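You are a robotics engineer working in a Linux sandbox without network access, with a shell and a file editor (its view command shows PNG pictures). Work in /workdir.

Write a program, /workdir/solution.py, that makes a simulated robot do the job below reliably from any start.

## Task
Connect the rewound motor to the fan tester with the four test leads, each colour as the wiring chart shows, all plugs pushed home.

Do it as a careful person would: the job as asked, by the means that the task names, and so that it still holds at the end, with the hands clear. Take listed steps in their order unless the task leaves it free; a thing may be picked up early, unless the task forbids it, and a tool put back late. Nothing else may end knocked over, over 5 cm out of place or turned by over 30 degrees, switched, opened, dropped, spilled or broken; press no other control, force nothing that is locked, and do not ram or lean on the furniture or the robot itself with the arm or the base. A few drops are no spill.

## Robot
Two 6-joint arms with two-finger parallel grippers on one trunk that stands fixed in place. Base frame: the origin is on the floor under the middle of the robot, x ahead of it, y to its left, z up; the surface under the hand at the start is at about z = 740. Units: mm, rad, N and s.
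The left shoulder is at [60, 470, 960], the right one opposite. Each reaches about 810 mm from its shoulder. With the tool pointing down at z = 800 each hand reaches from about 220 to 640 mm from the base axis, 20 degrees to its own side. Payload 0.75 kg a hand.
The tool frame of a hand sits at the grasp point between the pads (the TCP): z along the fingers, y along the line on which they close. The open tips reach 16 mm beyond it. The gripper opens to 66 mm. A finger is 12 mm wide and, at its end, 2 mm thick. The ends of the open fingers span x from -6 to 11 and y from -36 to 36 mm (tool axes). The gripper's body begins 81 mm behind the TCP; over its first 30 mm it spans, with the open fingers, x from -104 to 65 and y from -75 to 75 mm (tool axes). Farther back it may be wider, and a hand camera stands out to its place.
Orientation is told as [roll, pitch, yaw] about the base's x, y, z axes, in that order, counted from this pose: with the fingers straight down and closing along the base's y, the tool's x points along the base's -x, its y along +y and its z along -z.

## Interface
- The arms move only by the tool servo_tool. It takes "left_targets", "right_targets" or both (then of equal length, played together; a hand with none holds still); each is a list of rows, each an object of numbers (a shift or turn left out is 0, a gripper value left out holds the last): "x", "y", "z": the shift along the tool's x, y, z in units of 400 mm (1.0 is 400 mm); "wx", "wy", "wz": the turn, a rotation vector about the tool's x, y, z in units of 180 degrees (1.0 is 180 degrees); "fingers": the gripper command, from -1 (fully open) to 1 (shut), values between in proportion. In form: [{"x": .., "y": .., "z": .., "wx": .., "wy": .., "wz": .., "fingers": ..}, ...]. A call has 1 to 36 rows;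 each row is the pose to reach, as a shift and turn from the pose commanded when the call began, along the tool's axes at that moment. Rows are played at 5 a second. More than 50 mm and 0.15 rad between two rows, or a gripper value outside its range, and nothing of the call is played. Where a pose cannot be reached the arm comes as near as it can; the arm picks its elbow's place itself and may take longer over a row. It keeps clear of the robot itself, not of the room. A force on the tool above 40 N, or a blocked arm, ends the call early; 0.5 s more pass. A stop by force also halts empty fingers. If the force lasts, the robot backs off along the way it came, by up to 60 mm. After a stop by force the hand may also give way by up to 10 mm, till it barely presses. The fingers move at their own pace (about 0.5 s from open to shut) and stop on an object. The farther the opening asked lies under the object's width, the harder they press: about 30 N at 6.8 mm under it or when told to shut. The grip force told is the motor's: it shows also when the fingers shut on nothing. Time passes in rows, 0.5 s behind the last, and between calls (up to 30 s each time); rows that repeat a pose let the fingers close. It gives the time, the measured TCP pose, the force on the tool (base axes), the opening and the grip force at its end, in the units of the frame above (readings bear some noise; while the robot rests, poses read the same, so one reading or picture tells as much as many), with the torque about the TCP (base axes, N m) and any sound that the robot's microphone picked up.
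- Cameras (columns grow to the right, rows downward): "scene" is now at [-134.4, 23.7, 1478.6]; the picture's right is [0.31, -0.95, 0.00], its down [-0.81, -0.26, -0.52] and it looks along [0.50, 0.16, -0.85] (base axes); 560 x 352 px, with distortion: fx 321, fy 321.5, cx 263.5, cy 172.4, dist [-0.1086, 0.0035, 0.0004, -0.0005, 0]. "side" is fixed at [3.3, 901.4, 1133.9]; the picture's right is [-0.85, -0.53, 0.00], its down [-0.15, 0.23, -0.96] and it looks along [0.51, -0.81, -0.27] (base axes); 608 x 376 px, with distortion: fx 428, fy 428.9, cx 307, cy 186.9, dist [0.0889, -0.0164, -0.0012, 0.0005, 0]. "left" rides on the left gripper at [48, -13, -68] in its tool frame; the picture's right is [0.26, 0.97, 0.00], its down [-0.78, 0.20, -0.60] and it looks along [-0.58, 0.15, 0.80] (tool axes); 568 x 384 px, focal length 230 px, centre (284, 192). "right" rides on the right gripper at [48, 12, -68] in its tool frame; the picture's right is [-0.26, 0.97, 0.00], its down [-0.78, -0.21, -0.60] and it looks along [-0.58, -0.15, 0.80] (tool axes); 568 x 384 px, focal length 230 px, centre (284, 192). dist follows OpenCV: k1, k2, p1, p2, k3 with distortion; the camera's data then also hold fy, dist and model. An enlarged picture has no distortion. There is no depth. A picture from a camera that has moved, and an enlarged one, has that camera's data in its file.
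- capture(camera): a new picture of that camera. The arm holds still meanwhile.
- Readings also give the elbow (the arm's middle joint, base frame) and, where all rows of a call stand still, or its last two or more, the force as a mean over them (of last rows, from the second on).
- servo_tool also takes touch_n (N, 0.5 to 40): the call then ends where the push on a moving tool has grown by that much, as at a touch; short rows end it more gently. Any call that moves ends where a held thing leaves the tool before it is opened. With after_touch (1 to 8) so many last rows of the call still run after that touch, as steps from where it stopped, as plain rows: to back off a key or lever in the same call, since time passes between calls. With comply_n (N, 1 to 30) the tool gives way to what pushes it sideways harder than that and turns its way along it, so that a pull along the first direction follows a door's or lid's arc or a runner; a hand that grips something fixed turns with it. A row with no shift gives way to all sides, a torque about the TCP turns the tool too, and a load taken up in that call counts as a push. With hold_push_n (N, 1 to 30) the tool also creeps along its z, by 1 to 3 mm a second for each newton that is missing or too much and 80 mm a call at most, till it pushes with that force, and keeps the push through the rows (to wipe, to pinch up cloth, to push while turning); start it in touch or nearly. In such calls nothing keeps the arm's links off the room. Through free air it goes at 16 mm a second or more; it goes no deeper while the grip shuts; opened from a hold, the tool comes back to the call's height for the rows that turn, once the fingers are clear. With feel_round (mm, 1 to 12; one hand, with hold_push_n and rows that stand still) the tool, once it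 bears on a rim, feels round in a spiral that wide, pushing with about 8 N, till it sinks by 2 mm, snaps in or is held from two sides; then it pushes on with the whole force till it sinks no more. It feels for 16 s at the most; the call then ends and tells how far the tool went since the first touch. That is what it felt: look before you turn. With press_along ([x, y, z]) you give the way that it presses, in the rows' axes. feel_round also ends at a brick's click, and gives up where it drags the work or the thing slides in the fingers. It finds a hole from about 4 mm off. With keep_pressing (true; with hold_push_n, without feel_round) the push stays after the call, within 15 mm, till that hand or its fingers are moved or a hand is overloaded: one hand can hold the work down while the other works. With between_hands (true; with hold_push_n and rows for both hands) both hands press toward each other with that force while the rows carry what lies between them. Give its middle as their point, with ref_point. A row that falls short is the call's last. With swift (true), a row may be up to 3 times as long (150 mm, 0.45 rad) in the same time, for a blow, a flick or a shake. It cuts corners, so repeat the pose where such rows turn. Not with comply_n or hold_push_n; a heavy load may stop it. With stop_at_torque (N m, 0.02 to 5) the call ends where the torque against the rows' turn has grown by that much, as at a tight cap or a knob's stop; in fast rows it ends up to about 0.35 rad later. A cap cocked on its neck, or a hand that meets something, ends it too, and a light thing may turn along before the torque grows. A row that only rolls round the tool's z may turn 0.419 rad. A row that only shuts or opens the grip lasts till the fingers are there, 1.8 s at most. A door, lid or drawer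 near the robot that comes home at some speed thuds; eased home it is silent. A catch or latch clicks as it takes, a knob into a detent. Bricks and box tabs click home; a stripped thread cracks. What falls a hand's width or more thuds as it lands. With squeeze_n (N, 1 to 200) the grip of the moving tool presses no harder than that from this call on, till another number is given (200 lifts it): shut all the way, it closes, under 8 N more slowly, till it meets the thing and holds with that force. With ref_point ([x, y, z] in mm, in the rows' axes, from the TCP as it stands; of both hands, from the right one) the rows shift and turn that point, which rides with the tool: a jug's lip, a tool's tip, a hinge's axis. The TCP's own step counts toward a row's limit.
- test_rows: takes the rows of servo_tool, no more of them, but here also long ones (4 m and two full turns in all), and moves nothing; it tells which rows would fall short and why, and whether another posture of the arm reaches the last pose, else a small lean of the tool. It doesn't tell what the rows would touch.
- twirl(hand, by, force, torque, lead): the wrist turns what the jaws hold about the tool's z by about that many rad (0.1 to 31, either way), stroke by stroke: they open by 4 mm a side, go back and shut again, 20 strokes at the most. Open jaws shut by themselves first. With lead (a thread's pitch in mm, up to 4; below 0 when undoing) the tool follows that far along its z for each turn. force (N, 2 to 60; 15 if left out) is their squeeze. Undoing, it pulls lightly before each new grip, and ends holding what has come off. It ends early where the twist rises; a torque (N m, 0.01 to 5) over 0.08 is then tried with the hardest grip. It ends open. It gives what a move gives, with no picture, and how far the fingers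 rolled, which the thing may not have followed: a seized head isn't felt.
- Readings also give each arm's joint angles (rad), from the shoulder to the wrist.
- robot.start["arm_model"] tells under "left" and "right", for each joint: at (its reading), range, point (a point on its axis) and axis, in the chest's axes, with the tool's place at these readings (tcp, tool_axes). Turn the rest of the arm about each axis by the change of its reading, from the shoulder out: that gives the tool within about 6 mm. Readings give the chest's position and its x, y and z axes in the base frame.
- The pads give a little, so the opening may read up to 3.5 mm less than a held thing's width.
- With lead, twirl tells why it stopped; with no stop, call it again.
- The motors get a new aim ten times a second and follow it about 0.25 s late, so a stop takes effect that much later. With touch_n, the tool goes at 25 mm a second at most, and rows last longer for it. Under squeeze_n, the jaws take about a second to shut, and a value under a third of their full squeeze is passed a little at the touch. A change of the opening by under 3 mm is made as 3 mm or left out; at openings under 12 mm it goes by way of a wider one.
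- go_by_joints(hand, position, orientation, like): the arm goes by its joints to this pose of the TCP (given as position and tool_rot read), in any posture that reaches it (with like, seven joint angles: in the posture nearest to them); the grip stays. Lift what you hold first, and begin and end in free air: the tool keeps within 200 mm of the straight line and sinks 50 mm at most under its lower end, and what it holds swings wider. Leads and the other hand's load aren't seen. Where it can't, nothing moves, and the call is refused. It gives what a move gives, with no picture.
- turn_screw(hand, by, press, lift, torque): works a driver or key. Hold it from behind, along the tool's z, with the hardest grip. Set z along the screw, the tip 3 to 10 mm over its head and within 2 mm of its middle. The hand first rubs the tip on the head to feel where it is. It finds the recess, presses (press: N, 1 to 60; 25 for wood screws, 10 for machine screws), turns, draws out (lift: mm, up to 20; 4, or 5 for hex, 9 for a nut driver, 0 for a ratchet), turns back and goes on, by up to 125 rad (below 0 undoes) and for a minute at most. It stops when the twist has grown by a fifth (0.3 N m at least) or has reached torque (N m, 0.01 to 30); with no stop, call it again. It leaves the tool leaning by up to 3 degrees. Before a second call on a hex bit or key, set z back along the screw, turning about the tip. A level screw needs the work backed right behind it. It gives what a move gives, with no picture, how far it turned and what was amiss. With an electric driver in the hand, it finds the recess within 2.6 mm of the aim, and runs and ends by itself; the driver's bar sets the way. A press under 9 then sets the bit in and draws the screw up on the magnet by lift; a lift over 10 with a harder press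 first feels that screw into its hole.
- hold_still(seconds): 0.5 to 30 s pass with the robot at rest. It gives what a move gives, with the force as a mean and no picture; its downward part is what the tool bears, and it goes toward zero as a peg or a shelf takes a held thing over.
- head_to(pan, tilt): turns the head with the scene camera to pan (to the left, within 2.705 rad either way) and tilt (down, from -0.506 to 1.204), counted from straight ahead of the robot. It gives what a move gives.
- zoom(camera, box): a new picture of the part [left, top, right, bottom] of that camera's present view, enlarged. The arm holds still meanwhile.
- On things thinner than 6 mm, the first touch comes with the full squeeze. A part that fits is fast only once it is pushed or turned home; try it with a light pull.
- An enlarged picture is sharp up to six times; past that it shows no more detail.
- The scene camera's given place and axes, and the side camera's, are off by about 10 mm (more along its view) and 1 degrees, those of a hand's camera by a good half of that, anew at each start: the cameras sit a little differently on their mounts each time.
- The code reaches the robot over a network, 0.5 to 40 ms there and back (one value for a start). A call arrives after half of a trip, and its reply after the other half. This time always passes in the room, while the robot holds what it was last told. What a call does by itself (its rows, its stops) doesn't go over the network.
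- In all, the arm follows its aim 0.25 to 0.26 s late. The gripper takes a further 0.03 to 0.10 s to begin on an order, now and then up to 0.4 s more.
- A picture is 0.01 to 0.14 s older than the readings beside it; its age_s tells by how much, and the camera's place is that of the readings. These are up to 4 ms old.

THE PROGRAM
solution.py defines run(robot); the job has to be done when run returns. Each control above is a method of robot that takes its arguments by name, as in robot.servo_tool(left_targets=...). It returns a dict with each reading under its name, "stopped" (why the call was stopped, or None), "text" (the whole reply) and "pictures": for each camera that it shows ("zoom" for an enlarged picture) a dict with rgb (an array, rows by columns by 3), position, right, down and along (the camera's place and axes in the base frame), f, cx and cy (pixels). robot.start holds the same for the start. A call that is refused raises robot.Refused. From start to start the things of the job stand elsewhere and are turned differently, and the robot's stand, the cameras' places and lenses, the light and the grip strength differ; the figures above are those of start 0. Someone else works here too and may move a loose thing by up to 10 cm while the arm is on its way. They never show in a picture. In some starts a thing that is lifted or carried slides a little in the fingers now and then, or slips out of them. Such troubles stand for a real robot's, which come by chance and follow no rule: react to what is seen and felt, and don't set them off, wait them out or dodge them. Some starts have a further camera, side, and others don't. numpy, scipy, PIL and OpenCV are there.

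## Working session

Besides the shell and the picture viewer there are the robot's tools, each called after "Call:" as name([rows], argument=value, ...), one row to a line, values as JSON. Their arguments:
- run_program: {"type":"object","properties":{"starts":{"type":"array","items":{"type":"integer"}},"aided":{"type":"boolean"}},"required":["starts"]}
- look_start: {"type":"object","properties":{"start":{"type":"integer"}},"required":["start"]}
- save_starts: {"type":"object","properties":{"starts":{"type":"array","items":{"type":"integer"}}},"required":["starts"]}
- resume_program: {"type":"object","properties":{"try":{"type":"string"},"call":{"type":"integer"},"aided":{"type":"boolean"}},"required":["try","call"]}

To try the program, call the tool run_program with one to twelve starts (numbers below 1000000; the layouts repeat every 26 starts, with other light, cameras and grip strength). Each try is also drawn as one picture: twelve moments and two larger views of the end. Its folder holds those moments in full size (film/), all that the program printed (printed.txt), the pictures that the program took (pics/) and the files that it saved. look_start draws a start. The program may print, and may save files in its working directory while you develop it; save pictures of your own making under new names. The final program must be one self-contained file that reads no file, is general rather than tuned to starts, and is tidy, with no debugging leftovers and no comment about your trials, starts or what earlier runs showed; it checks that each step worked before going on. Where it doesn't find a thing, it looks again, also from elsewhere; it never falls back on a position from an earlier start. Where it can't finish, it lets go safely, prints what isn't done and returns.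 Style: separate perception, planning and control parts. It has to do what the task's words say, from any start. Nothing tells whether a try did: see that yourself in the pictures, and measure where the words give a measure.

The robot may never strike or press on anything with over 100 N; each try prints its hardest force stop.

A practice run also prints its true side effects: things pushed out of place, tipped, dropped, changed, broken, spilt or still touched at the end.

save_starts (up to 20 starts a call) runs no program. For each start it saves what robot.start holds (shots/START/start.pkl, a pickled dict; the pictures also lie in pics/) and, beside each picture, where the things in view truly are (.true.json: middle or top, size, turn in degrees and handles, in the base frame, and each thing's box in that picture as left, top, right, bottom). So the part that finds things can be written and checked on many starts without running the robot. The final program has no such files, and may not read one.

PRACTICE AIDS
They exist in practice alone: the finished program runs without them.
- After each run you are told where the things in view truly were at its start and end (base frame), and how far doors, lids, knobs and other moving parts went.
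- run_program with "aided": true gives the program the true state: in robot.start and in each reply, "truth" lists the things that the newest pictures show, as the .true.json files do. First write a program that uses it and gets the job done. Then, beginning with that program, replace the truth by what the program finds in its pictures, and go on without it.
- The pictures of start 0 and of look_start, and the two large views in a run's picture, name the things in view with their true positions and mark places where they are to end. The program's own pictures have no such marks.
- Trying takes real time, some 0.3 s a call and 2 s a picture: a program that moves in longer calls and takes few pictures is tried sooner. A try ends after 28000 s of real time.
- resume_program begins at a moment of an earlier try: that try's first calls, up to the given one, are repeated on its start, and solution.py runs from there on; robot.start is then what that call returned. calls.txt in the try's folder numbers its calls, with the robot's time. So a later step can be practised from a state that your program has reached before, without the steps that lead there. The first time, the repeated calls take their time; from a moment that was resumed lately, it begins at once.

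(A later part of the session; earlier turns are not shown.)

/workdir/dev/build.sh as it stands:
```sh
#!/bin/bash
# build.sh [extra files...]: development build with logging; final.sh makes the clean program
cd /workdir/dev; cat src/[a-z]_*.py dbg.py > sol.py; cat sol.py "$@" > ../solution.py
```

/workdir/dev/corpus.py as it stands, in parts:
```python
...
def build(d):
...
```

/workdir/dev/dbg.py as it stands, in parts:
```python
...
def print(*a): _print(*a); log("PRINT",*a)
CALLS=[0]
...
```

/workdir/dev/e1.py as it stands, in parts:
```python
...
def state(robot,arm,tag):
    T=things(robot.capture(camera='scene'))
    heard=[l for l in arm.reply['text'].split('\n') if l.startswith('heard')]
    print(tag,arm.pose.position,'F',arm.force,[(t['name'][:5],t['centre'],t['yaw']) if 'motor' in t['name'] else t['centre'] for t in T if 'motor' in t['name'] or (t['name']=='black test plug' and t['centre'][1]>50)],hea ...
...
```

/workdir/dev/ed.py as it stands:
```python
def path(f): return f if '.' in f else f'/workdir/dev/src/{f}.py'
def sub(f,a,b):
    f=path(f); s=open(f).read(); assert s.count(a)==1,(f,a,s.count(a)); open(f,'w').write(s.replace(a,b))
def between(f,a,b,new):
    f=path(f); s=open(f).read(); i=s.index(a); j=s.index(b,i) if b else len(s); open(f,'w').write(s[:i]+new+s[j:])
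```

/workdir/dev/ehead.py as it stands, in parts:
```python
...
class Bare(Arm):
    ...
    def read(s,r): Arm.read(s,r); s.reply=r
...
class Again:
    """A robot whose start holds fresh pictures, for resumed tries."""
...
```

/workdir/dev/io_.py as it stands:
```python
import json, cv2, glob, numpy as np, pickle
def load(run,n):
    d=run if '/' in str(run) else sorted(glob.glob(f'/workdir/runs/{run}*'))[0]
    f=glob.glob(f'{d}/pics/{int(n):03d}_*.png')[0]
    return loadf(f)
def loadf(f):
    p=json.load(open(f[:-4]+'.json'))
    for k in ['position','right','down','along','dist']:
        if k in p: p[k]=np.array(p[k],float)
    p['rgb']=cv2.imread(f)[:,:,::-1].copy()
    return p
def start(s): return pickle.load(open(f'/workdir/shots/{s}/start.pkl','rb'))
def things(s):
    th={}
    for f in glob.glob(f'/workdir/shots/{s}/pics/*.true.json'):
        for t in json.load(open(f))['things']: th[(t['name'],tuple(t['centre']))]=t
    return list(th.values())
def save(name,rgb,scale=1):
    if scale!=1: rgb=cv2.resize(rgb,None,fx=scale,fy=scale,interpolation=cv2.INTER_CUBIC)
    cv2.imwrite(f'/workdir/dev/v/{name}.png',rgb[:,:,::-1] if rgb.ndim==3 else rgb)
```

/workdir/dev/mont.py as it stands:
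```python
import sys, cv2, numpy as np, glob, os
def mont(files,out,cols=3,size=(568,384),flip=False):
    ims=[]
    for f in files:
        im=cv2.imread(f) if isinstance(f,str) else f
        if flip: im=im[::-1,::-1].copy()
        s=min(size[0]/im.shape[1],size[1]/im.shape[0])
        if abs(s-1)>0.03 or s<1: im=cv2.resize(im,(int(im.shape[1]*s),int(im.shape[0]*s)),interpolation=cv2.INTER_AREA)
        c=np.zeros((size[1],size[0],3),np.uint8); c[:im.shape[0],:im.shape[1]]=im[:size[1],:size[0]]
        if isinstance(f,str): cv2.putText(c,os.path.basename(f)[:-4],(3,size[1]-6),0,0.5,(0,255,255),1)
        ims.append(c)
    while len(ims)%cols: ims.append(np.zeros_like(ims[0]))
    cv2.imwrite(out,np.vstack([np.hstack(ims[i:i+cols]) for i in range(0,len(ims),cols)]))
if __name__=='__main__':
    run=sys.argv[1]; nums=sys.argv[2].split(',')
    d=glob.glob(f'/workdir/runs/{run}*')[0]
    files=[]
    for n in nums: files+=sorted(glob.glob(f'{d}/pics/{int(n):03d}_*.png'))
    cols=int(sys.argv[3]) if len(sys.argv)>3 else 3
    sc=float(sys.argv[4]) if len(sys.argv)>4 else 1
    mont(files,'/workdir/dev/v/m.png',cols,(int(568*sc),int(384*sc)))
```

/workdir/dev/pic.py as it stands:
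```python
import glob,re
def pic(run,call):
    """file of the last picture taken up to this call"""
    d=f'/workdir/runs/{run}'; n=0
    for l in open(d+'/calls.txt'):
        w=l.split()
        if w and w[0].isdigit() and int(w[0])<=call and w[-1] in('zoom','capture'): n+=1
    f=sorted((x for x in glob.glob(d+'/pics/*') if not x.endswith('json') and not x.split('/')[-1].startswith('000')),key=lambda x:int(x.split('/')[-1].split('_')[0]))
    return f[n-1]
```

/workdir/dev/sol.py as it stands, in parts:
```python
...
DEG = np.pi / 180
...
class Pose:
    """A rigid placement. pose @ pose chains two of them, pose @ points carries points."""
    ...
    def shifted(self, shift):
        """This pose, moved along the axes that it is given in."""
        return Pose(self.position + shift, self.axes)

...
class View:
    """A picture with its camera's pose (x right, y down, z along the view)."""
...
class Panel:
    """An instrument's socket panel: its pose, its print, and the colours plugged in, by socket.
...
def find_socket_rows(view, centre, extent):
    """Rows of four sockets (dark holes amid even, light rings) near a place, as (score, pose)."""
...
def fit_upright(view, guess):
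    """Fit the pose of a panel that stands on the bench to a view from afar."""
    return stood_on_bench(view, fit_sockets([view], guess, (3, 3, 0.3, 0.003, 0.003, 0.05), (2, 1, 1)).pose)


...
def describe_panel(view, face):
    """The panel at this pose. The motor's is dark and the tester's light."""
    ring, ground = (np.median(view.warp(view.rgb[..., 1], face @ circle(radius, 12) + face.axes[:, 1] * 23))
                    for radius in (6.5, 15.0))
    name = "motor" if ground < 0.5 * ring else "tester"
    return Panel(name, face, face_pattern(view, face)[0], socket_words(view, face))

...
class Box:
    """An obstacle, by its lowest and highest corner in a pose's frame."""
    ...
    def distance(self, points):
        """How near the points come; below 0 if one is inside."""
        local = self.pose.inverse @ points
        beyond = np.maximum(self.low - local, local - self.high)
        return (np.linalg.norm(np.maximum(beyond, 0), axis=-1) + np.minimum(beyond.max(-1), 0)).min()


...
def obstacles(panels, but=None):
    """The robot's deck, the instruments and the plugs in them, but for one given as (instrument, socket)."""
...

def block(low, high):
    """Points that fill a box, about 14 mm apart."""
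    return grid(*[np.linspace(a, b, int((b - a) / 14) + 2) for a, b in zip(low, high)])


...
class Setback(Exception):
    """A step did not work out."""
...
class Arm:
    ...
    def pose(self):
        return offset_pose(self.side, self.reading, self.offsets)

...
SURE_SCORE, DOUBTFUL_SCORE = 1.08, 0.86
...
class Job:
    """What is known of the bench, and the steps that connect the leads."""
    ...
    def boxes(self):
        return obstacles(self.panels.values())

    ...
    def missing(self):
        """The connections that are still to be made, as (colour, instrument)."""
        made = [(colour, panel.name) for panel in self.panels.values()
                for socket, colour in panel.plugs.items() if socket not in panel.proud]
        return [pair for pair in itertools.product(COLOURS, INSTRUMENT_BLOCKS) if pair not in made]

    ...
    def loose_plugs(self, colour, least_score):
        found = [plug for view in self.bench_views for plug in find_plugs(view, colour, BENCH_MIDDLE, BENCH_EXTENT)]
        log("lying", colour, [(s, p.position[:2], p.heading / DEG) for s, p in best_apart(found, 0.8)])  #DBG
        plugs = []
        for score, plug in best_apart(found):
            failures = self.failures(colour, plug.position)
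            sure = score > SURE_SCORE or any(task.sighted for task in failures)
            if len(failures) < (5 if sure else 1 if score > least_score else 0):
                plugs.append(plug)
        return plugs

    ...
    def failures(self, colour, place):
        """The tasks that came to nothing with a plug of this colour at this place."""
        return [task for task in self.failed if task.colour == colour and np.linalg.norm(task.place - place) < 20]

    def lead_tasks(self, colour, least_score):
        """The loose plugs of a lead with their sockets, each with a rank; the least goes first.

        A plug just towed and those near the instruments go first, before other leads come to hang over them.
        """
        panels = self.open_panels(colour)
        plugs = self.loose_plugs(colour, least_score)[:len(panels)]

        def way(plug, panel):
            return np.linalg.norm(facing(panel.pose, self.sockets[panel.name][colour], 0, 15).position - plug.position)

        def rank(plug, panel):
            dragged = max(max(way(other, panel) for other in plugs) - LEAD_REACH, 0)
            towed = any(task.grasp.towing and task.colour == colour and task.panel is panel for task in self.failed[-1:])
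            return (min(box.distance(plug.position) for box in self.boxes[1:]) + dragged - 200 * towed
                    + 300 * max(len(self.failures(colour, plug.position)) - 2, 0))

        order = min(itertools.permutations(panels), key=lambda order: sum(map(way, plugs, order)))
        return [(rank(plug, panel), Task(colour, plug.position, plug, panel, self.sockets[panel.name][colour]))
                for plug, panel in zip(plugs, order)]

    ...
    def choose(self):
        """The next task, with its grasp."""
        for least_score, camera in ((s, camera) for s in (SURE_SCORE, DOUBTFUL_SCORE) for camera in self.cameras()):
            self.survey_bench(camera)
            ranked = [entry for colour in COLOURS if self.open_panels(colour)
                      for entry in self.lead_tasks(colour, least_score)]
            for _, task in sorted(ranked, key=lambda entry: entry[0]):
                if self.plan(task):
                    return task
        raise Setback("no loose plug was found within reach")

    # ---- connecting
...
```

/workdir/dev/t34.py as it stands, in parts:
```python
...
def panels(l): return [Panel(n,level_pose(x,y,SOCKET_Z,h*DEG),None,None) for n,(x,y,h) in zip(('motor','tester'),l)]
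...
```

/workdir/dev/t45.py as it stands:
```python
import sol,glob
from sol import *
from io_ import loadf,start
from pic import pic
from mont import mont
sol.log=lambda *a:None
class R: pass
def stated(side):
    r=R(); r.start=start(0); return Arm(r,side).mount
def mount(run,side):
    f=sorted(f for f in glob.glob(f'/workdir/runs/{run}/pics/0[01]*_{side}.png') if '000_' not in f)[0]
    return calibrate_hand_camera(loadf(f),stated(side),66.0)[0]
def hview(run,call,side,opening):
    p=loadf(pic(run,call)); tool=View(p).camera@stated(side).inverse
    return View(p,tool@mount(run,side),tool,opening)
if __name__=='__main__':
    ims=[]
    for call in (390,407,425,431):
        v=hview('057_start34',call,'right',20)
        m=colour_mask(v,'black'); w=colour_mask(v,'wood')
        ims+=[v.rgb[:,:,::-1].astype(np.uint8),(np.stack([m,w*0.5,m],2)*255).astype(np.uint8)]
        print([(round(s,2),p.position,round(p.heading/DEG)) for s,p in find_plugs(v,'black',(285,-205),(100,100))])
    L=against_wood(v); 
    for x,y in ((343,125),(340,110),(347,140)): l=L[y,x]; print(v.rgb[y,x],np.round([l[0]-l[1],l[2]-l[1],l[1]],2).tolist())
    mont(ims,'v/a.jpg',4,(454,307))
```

```bash
cd /workdir/dev; python3 - <<'E'
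from ed import *
between('t_job','''            failures = self.failures(colour, plug.position)
            sure =''','''                plugs.append(plug)''','''            failures = self.failures(colour, plug.position)
            sighted = any(task.sighted for task in failures)
            if len(failures) < (5 if sighted else 2 if score > SURE_SCORE else 1 if score > least_score else 0):
''')
sub('t_job','''        A plug just towed and those near the instruments go first, before other leads come to hang over them.
''','''        A plug just towed and those close before the sockets go first, before other leads come to hang over them.
''')
sub('t_job','''            return (min(box.distance(plug.position) for box in self.boxes[1:]) + dragged - 200 * towed
''','''            return (exposure(plug, self.panels.values()) + dragged - 200 * towed
''')
sub('i_plan','''def block(low, high):''','''def remoteness(plug, panels):
    """How far a plug lies from the instruments, and from where the connected leads will hang before them."""
    aprons = [Box(panel.pose, (-170, -85, -50), (0, 85, 0)) for panel in panels]
    return sum(min(box.distance(plug.position) for box in boxes) for boxes in (aprons, obstacles(panels)[1:])) / 2


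def block(low, high):''')
sub('t_job','exposure(plug','remoteness(plug')
sub('t_job','''        raise Setback("no loose plug was found within reach")
''','''        self.failed.clear()
        raise Setback("no loose plug was found within reach")
''')
E
cat >> dbg.py <<'E'
import pickle as _pk
def _state(job):
    P=lambda p:(p.position,p.axes)
    return dict(panels=[(p.name,P(p.pose),p.pattern,p.words,dict(p.plugs),set(p.proud)) for p in job.panels.values()],sockets=job.sockets,edge=job.edge,shift=job.head.shift,arms={s:(a.offsets,P(a.mount)) for s,a in job.arms.items()})
def _restore(job,s):
    job.panels={n:Panel(n,Pose(*p),a,w,pl,pr) for n,p,a,w,pl,pr in s['panels']}; job.sockets=s['sockets']; job.edge=s['edge']; job.head.shift=s['shift']
    for k,(o,m) in s['arms'].items(): job.arms[k].offsets=o; job.arms[k].mount=Pose(*m)
_work=Job.work
def _saving(job):
    if job.sockets: _pk.dump(_state(job),open(f'state_{CALLS[0]}.pkl','wb'))
    return _work(job)
Job.work=_saving
E
cat > resume.sh <<'E'
#!/bin/bash
# resume.sh state.pkl [extra.py]: a build that takes up a saved job state
cd /workdir/dev; python3 - "$1" > e_state.py <<'P'
import sys,base64
print("import base64\nSTATE=_pk.loads(base64.b64decode(%r))"%base64.b64encode(open(sys.argv[1],'rb').read()).decode())
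print("""def resumed(robot):
    job=Job(Again(robot)); _restore(job,STATE); return job
def run(robot):
    job=resumed(robot); job.run(); print('missing',job.missing())""")
P
./build.sh ehead.py e_state.py $2
E
chmod +x resume.sh; ./build.sh; cat > t47.py <<'E'
from t45 import *
import pickle
r='060_start32'; panels={}
for c in range(8,20):
    p=loadf(pic(r,c))
    if 'zoom' not in pic(r,c): continue
    v=View(p)
    for y in (161,-81):
        for s,face in find_socket_rows(v,(510,y),(40,130)):
            pn=describe_panel(v,fit_upright(v,face)); print(c,pn.name,pn.pose.position,v.focal[0]); 
            if pn.name not in panels or v.focal[0]>panels[pn.name][0]: panels[pn.name]=(v.focal[0],pn)
shift=np.array([18.6,25,0]); CH={'motor':dict(black=1,blue=2,yellow=3,red=0),'tester':dict(black=0,blue=1,yellow=2,red=3)}
P=lambda p:(p.position,p.axes)
pl={n:{k:c for c,k in CH[n].items() if (n,c)!=('tester','black')} for n in CH}
s=dict(panels=[(n,P(p.pose.shifted(shift)),p.pattern,p.words,pl[n],set()) for n,(f,p) in panels.items()],sockets=CH,edge=280.,shift=shift,
 arms={'left':(np.array([-0.4,0.5,-0.3,-0.9,-0.5,0.])*DEG,P(mount(r,'left'))),'right':(np.array([-1.3,0,0,3.7,0.3,-0.4])*DEG,P(mount(r,'right')))})
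pickle.dump(s,open('s32.pkl','wb'))
E
python3 t47.py; ./resume.sh s32.pkl
```

```text
10 motor [516.9 160.9 788.5] 1267.5
11 motor [517.2 161.  788.5] 1766.9
12 motor [517.  160.9 788.5] 1199.5
13 tester [499.5 -81.7 788.5] 1234.9
14 tester [499.4 -81.6 788.5] 1734.7
15 motor [517.  160.9 788.5] 1231.8
16 motor [517.  160.9 788.5] 1231.8
17 motor [517.  160.9 788.5] 1231.8
18 motor [519.8 199.  788.5] 331.6
19 motor [519.6 199.  788.5] 580.7
```

Call:
resume_program(try="060_start32", call=526, aided=true)

```text
start 32: the program ran to its end; ended at 1550 s after 307 calls; force stops 0; side effects: none; picture: runs/061_start32/film.png
truly, at the start (base frame, mm): yellow test lead middle [379.0, 145.0, 743.0]; yellow test plug middle [427.0, 413.0, 746.0], turned -36.0 degrees; yellow test plug middle [331.0, -123.0, 746.0], turned -43.0 degrees; black test lead middle [505.0, 158.0, 743.0]; black test plug middle [543.0, 415.0, 746.0], turned -107.0 degrees; black test plug middle [454.0, -94.0, 746.0], turned 178.0 degrees; red test lead middle [442.0, 22.0, 743.0]; red test plug middle [449.0, 294.0, 746.0], turned -127.0 degrees; red test plug middle [443.0, -249.0, 746.0], turned -38.0 degrees; blue test lead middle [495.0, 18.0, 743.0]; blue test plug middle [493.0, 274.0, 746.0], turned -133.0 degrees; blue test plug middle [503.0, -240.0, 746.0], turned -21.0 degrees; rewound motor middle [605.0, 182.0, 805.0], turned -97.0 degrees; fan tester middle [580.0, -60.0, 815.0], turned -93.0 degrees
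truly, at the end (base frame, mm): yellow test lead middle [373.0, 45.0, 756.0]; yellow test plug middle [511.0, 124.0, 788.0], turned -96.0 degrees; yellow test plug middle [492.0, -68.0, 788.0], turned -98.0 degrees; black test lead middle [411.0, 127.0, 752.0]; black test plug middle [522.0, 216.0, 788.0], turned -96.0 degrees; black test plug middle [472.0, -90.0, 746.0], turned -126.0 degrees; red test lead middle [420.0, 81.0, 754.0]; red test plug middle [528.0, 261.0, 788.0], turned -96.0 degrees; red test plug middle [486.0, -114.0, 788.0], turned 85.0 degrees; blue test lead middle [421.0, 53.0, 765.0]; blue test plug middle [517.0, 170.0, 788.0], turned -96.0 degrees; blue test plug middle [497.0, -22.0, 788.0], turned -99.0 degrees; knurled thumb screw middle [342.0, -572.0, 757.0], turned -90.0 degrees; knurled thumb screw middle [388.0, -572.0, 757.0], turned -90.0 degrees; cabin fan rotor middle [387.0, -424.0, 754.0], turned -50.0 degrees; cabin fan rear guard middle [570.0, -510.0, 762.0], turned -78.0 degrees
Setback: the black plug is not where it was seen.
Setback: the black plug is not where it was seen.
Setback: the black plug is not where it was seen.
Setback: the black plug is not where it was seen.
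Setback: the black plug is not where it was seen.
Setback: the black plug is not where it was seen.
Setback: the fingers did not get astride the black plug.
Setback: the left arm was stopped: stopped in row 5 (left hand): the arm was blocked; the commanded pose is now the measured one.
Setback: the black plug is not where it was seen.
missing [('black', 'tester')]
```

```bash
cd /workdir/dev; python3 summ.py 061 | cut -c1-300; grep -n "CHOICE\|sight\|refit\|TROUBLE\|lay\|SEEN\|lying black\|astride\|width\|cover\|held\|stopped\|d0" ../runs/061_start32/log.txt | sed -n 1,140p | cut -c1-170
```

```text
== 061_start32
  bla/t l t15 r5 s180 TOW0 @8 <<Setback: the black plug is not where it was seen.>>
  bla/t l t-15 r0 s0 TOW28 @18 <<Setback: the black plug is not where it was seen.>>
  bla/t l t25 r5 s0 @28 <<Setback: the black plug is not where it was seen.>>
  bla/t l t20 r10 s0 @38 <<Setback: the black plug is not where it was seen.>>
  bla/t l t25 r20 s15 @73 <<Setback: the black plug is not where it was seen.>>
  bla/t l t25 r20 s15 @121
  bla/t r t15 r-20 s180 TOW28 @127 <<Setback: the black plug is not where it was seen.>>
  bla/t l t25 r20 s0 @151
  bla/t r t-15 r20 s0 TOW28 @157 a(0 2 4) a(-2 1 4) a(-1 -16 4) <<Setback: the fingers did not get astride the black plug.>>
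  bla/t r t35 r20 s30 TOW0 @218
  bla/t l t30 r20 s15 @222 a(-5 1 -2) sw14 w2 lay aside ([ 380.  -100.   746.5] -76.66) [STOP the arm was blocked; the commande 252] <<Setback: the left arm was stopped: stopped in row 5 (left hand): the arm was blocked>>
  bla/t inf @265
  bla/t inf @277
  bla/t inf @284
  bla/t r t35 r10 s30 @288
  bla/t l t35 r10 s15 @292
  bla/t l t35 r20 s-15 @298 <<Setback: the black plug is not where it was seen.>> <<missing ((black tester))>>
3:lying black ((0.97 [455.5 -65.5] -88.50) (0.80 [ 575.  -436.5] 175.00))
4:lying black ((1.23 [255. 567.] -5.00) (1.17 [199.5 566.5] 177.50))
5:CHOICE black tester 0.00 (left 15.00 5.00 180.00 0 True) call 8
6:sight ((0.74 [  8. -60.   0.] 84.00))
7:TROUBLE the black plug is not where it was seen call 11
11:lying black ((0.98 [455.5 -61.5] -86.00))
12:lying black ((1.20 [255.  565.5] -2.50) (1.17 [198.5 566.5] 177.50))
13:CHOICE black tester 0.00 (left -15.00 0.00 0.00 28.00 True) call 18
14:sight ((0.92 [ 16.  -92.5   0. ] -86.50))
15:TROUBLE the black plug is not where it was seen call 20
19:lying black ((0.95 [454.5 -65.5] -88.50))
20:lying black ((1.21 [255. 567.] -5.00) (1.18 [198.5 567. ] 175.00))
21:CHOICE black tester 0.00 (left 25.00 5.00 0.00 0.00 False) call 28
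22:sight ()
23:TROUBLE the black plug is not where it was seen call 31
27:lying black ((0.99 [455.5 -65.5] -88.50))
28:lying black ((1.21 [256. 566.] -2.50) (1.16 [199.  566.5] 175.00))
29:CHOICE black tester 0.00 (left 20.00 10.00 0.00 0.00 False) call 38
30:sight ()
31:TROUBLE the black plug is not where it was seen call 41
35:lying black ((0.99 [455.5 -65.5] -88.50))
36:lying black ((1.24 [255. 566.] -5.00) (1.13 [197.5 567. ] 175.00))
37:lying black ()
38:lying black ()
39:lying black ()
40:lying black ((0.86 [454.5 -86.5] -94.00))
41:lying black ((0.82 [ 374.5 -352. ] -166.00))
42:lying black ((1.06 [465.  -67.5] -93.50))
43:lying black ((1.01 [446. -57.] -86.50) (0.87 [ 560.5 -432.5] 14.00) (0.81 [441.5  -6.5] 93.50))
44:lying black ((0.90 [454.5 -64. ] -89.00) (0.83 [ 573. -437.] 175.00))
45:CHOICE black tester 0.00 (left 25.00 20.00 15.00 0.00 False) call 73
46:sight ()
47:TROUBLE the black plug is not where it was seen call 76
51:lying black ((0.93 [455.5 -64. ] -89.00) (0.81 [ 573. -437.] 175.00))
52:lying black ((1.24 [255. 566.] -2.50) (1.14 [199.  566.5] 175.00))
53:lying black ()
54:lying black ()
55:lying black ()
56:lying black ((0.87 [455.  -86.5] -98.50))
57:lying black ()
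58:lying black ((1.06 [464.  -67.5] -91.00) (0.82 [ 582.  -445.5] 170.00))
59:lying black ((1.00 [445. -56.] -86.50) (0.85 [ 558.  -432.5] 14.00) (0.82 [440.5  -4.5] 98.50))
60:lying black ((0.93 [455.5 -65. ] -91.50) (0.80 [ 567. -437.] -170.00))
61:lying black ((1.24 [255. 566.] -5.00) (1.14 [198. 567.] 177.50))
62:lying black ()
63:lying black ()
64:lying black ()
65:lying black ((0.87 [455.  -88.5] -91.50))
66:CHOICE black tester 0.00 (left 25.00 20.00 15.00 0.00 False) call 121
67:sight ((0.98 [-18.   -3.5   0. ] -9.50))
68:refit [439.1 -89.3 747.6] [-100.8   22.    -8.1] 0.73 82
69:      d001_plug
71:cover 98.58
72:SEEN [  1.2 -15.9   1.1][  0.    0.  -12.4] 1.14
73:CHOICE black tester 0.00 (right 15.00 -20.00 180.00 28.00 True) call 127
74:sight ()
75:TROUBLE the black plug is not where it was seen call 132
79:lying black ((0.95 [454.5 -65. ] -89.00) (0.81 [ 567. -437.] -170.00))
80:lying black ((1.25 [255. 567.] -5.00) (1.15 [199.5 567. ] 177.50))
81:lying black ()
82:lying black ()
83:lying black ()
84:lying black ()
85:CHOICE black tester 0.00 (left 25.00 20.00 0.00 0.00 False) call 151
86:sight ((0.95 [-14.5  -5.    0. ] -9.50))
87:refit [436.1 -95.1 747.5] [-97.4  -7.9   2.6] 0.78 72
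88:      d002_plug
90:cover 53.25
91:SEEN [  4.7 -18.    1. ][  0.    0.  -13.7] 1.35
92:CHOICE black tester 0.00 (right -15.00 20.00 0.00 28.00 True) call 157
93:sight ((0.87 [-11.  -7.   0.] 6.73))
94:refit [442.7 -90.9 747.8] [-94.2   5.4  -1.5] 0.75 91
95:      d003_plug
97:cover 92.45
98:SEEN [  3.8 -10.4   1.3][0.  0.  3.3] 0.52
99:refit [445.  -91.2 736.1] [-94.2   5.5  -1.2] 0.74 133
100:      d004_plug
102:refit [446.5 -89.7 738.2] [-90.1   9.2  -9.1] 0.75 135
103:      d005_plug
110:refit [458.8 -88.  739.4] [-73.4  22.4 -10.7] 0.52 95
111:      d006_plug
112:astride 0.08 2.43 4.15 [-7.  -9.8 11.3]
113:refit [457.3 -83.1 738.6] [-77.3  11.1 -11.7] 0.49 90
114:      d007_plug
121:refit [459.2 -89.8 737.5] [-77.7  21.1   0.5] 0.45 85
122:      d008_plug
123:astride -1.52 1.15 4.05 [-7.3 -7.  13.4]
124:refit [457.1 -82.8 739.7] [-78.3  34.3  -0.6] 0.54 70
125:      d009_plug
132:refit [456.8 -85.6 738. ] [-73.8   5.4  -0.7] 0.60 115
133:      d010_plug
134:astride -1.42 -16.23 4.21 [-2.  -2.3 11.8]
135:TROUBLE the fingers did not get astride the black plug call 198
136:PRINT Setback: the fingers did not get astride the black plug.
139:lying black ((1.02 [457.5 -62.5] -79.00) (0.90 [ 250. -208.] -38.00) (0.82 [ 567. -437.] -170.00))
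140:lying black ((1.24 [254. 566.] -5.00) (1.13 [198.5 567. ] 177.50))
141:lying black ()
142:lying black ()
143:lying black ()
144:lying black ((0.85 [463.  -91.5] -94.00))
145:CHOICE black tester 0.00 (right 35.00 20.00 30.00 0 True) call 218
146:sight ((1.04 [-8.   6.5  0. ] 15.00))
147:refit [456.  -88.4 746.1] [-65.3 -46.6  21. ] 0.84 58
148:      d011_plug
150:cover 129.92
151:SEEN [-2.6 -7.2 -0.4][ 0.   0.  13.1] 0.13
152:CHOICE black tester 0.00 (left 30.00 20.00 15.00 0.00 False) call 222
153:sight ((1.00 [-13.5   2.5   0. ] 1.91))
154:refit [445.9 -85.4 752.8] [-80.8 -47.2   8.3] 0.69 68
155:      d012_plug
157:cover 115.86
158:SEEN [ -8.7 -16.    6.3][ 0.  0. -6.] 0.83
159:refit [445.  -84.9 749.7] [-92.9   0.    0.7] 0.92 71
160:      d013_plug
162:refit [443.7 -80.6 749.8] [-91.4  -0.2   0.1] 0.63 73
163:      d014_plug
174:refit [446.3 -85.  747.8] [-75.6  -0.1   9. ] 0.72 53
175:      d015_plug
176:astride -5.10 0.96 -1.94 [-3.5  9.3  6.8]
177:soft width 13.60 [-2.2  7.2  7.2]
178:width 2.20 [ 5.  -0.6  5.2]
179:held [-1.7  0.  -1.2][ 0.  -0.1 -0. ] abs [ 4.  0. -0.][ 0.   9.9 -0. ] 0.36 9
180:TROUBLE the black plug does not sit well in the fingers call 250
181:lay aside ([ 380.  -100.   746.5] -76.66)
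182:   stopped: stopped in row 5 (left hand): the arm was blocked; the commanded pose is now the measured one call 252
187:PRINT Setback: the left arm was stopped: stopped in row 5 (left hand): the arm was blocked; the commanded pose is now the measured one.
191:lying black ((1.15 [479.5 -91.5] -57.50) (0.82 [ 573. -437.] 177.50))
192:CHOICE black tester inf None call 265
193:lying black ((1.20 [198.  568.5] 172.50))
194:lying black ()
195:lying black ()
196:lying black ()
197:lying black ((1.24 [478. -86.] -38.00))
198:CHOICE black tester inf None call 277
199:lying black ()
200:lying black ((1.16 [489.5 -92.5] -60.00) (0.81 [ 586.5 -441.5] 175.00))
201:CHOICE black tester inf None call 284
202:lying black ((1.22 [469.5 -86. ] -58.00) (0.88 [ 559.5 -432.5] 14.00))
203:CHOICE black tester 0.00 (right 35.00 10.00 30.00 0.00 False) call 288
204:sight ((1.03 [ 9. -8.  0.] 12.50))
```

```bash
cd /workdir/dev; python3 - <<'E'
from pic import pic
from mont import mont
import glob
r='061_start32'; d='/workdir/runs/'+r
print(open(d+'/calls.txt').readline())
F=[glob.glob(d+f'/d{k:03d}_*')[0] for k in (1,3,5,6,10,11,13,14,15,16)]
import os
n=int(open(d+'/calls.txt').readline().split()[0])
F+=[sorted(glob.glob(d+'/film/*'))[-1]]
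mont(F,'v/a.jpg',4,(454,307))
E
ls ../runs/061_start32/film; ls ../runs/061_start32/pics | head -5; tail -3 ../runs/061_start32/calls.txt
```

```text
1 7.2 s servo_tool

00_0s.png
01_71s.png
02_127s.png
03_211s.png
04_352s.png
05_552s.png
06_759s.png
07_952s.png
08_1036s.png
09_1164s.png
10_1363s.png
11_1550s.png
573_left.json
573_left.png
574_right.json
574_right.png
577_scene.json
831 1536.2 s zoom
832 1544.6 s servo_tool
833 1549.7 s servo_tool
```

View /workdir/dev/v/a.jpg

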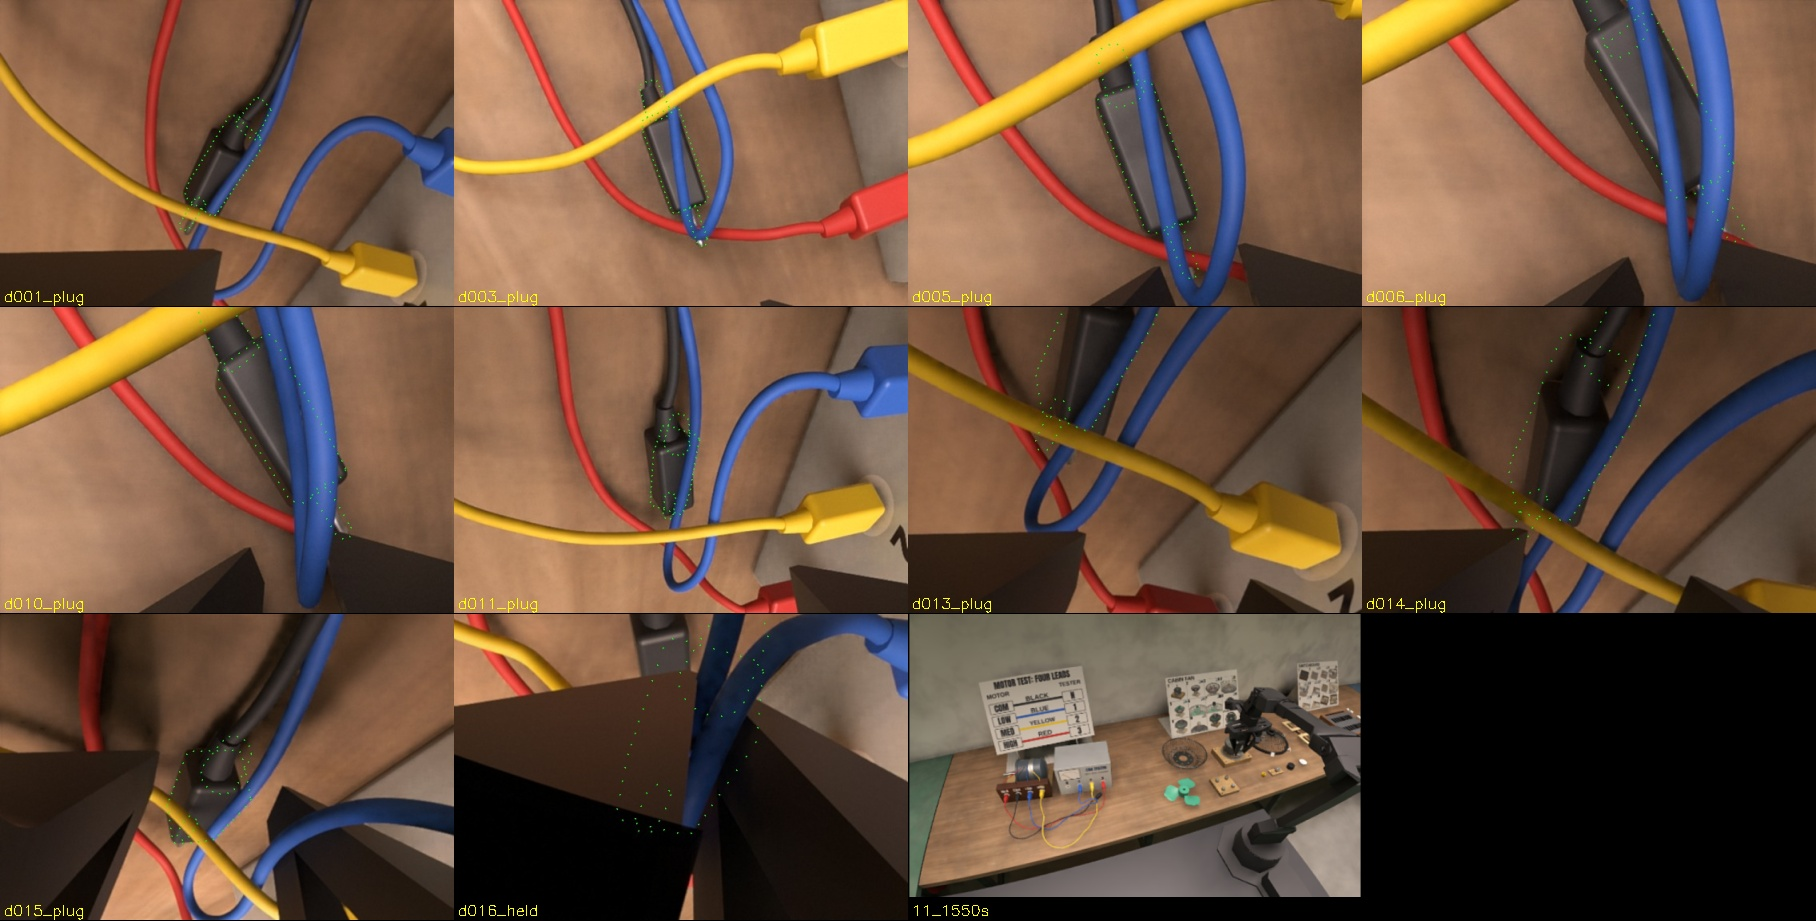

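```bash
cd /workdir; ls; ls dev dev/src; wc -l dev/src/*; cat dev/build.sh dev/final.sh dev/resume.sh
```

```text
dev
pics
runs
shots
solution.py
start0
dev:
base.py
build.sh
c1.py
c2.py
c3.py
cal16.pkl
cal3.pkl
cal4.pkl
col.py
corpus.pkl
corpus.py
curves.py
dbg.py
dm.py
e0.py
e1.py
e10.py
e11.py
e12.py
e13.py
e14.py
e15.py
e16.py
e17.py
e18.py
e19.py
e2.py
e20.py
e21.py
e3.py
e4.py
e5.py
e6.py
e7.py
e8.py
e9.py
e_state.py
ed.py
ehead.py
final.sh
fing.py
fing2.py
fing3.py
fing4.py
heads.py
io_.py
lay.py
log.txt
mont.py
odd.sh
p1.py
p2.py
p3.py
p4.py
p5.py
pic.py
picks.py
pushes.py
reach.py
resume.sh
s32.pkl
sol.py
sol_old.py
src
src_017
src_032
src_039
src_042
src_045
src_048
src_050
src_053
src_056
src_057
src_060
summ.py
t1.py
t10.py
t11.py
t12.py
t13.py
t14.py
t15.py
t16.py
t17.py
t18.py
t19.py
t2.py
t20.py
t21.py
t22.py
t23.py
t24.py
t25.py
t26.py
t27.py
t28.py
t29.py
t3.py
t30.py
t31.py
t32.py
t33.py
t34.py
t35.py
t36.py
t37.py
t38.py
t39.py
t4.py
t40.py
t41.py
t42.py
t43.py
t44.py
t45.py
t46.py
t47.py
t5.py
t6.py
t7.py
t8.py
t9.py
v
views.pkl

dev/src:
a_head.py
b_view.py
c_plug.py
d_panel.py
e_chart.py
h_kin.py
i_plan.py
m_arm.py
p_skills.py
t_job.py
   139 dev/src/a_head.py
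   209 dev/src/b_view.py
   204 dev/src/c_plug.py
   181 dev/src/d_panel.py
    79 dev/src/e_chart.py
    80 dev/src/h_kin.py
   349 dev/src/i_plan.py
   219 dev/src/m_arm.py
   294 dev/src/p_skills.py
   376 dev/src/t_job.py
  2130 total
#!/bin/bash
# build.sh [extra files...]: development build with logging; final.sh makes the clean program
cd /workdir/dev; cat src/[a-z]_*.py dbg.py > sol.py; cat sol.py "$@" > ../solution.py
#!/bin/bash
cd /workdir/dev; cat src/[a-z]_*.py | grep -v '#DBG' > ../solution.py
#!/bin/bash
# resume.sh state.pkl [extra.py]: a build that takes up a saved job state
cd /workdir/dev; python3 - "$1" > e_state.py <<'P'
import sys,base64
print("import base64\nSTATE=_pk.loads(base64.b64decode(%r))"%base64.b64encode(open(sys.argv[1],'rb').read()).decode())
print("""def resumed(robot):
    job=Job(Again(robot)); _restore(job,STATE); return job
def run(robot):
    job=resumed(robot); job.run(); print('missing',job.missing())""")
P
./build.sh ehead.py e_state.py $2
```

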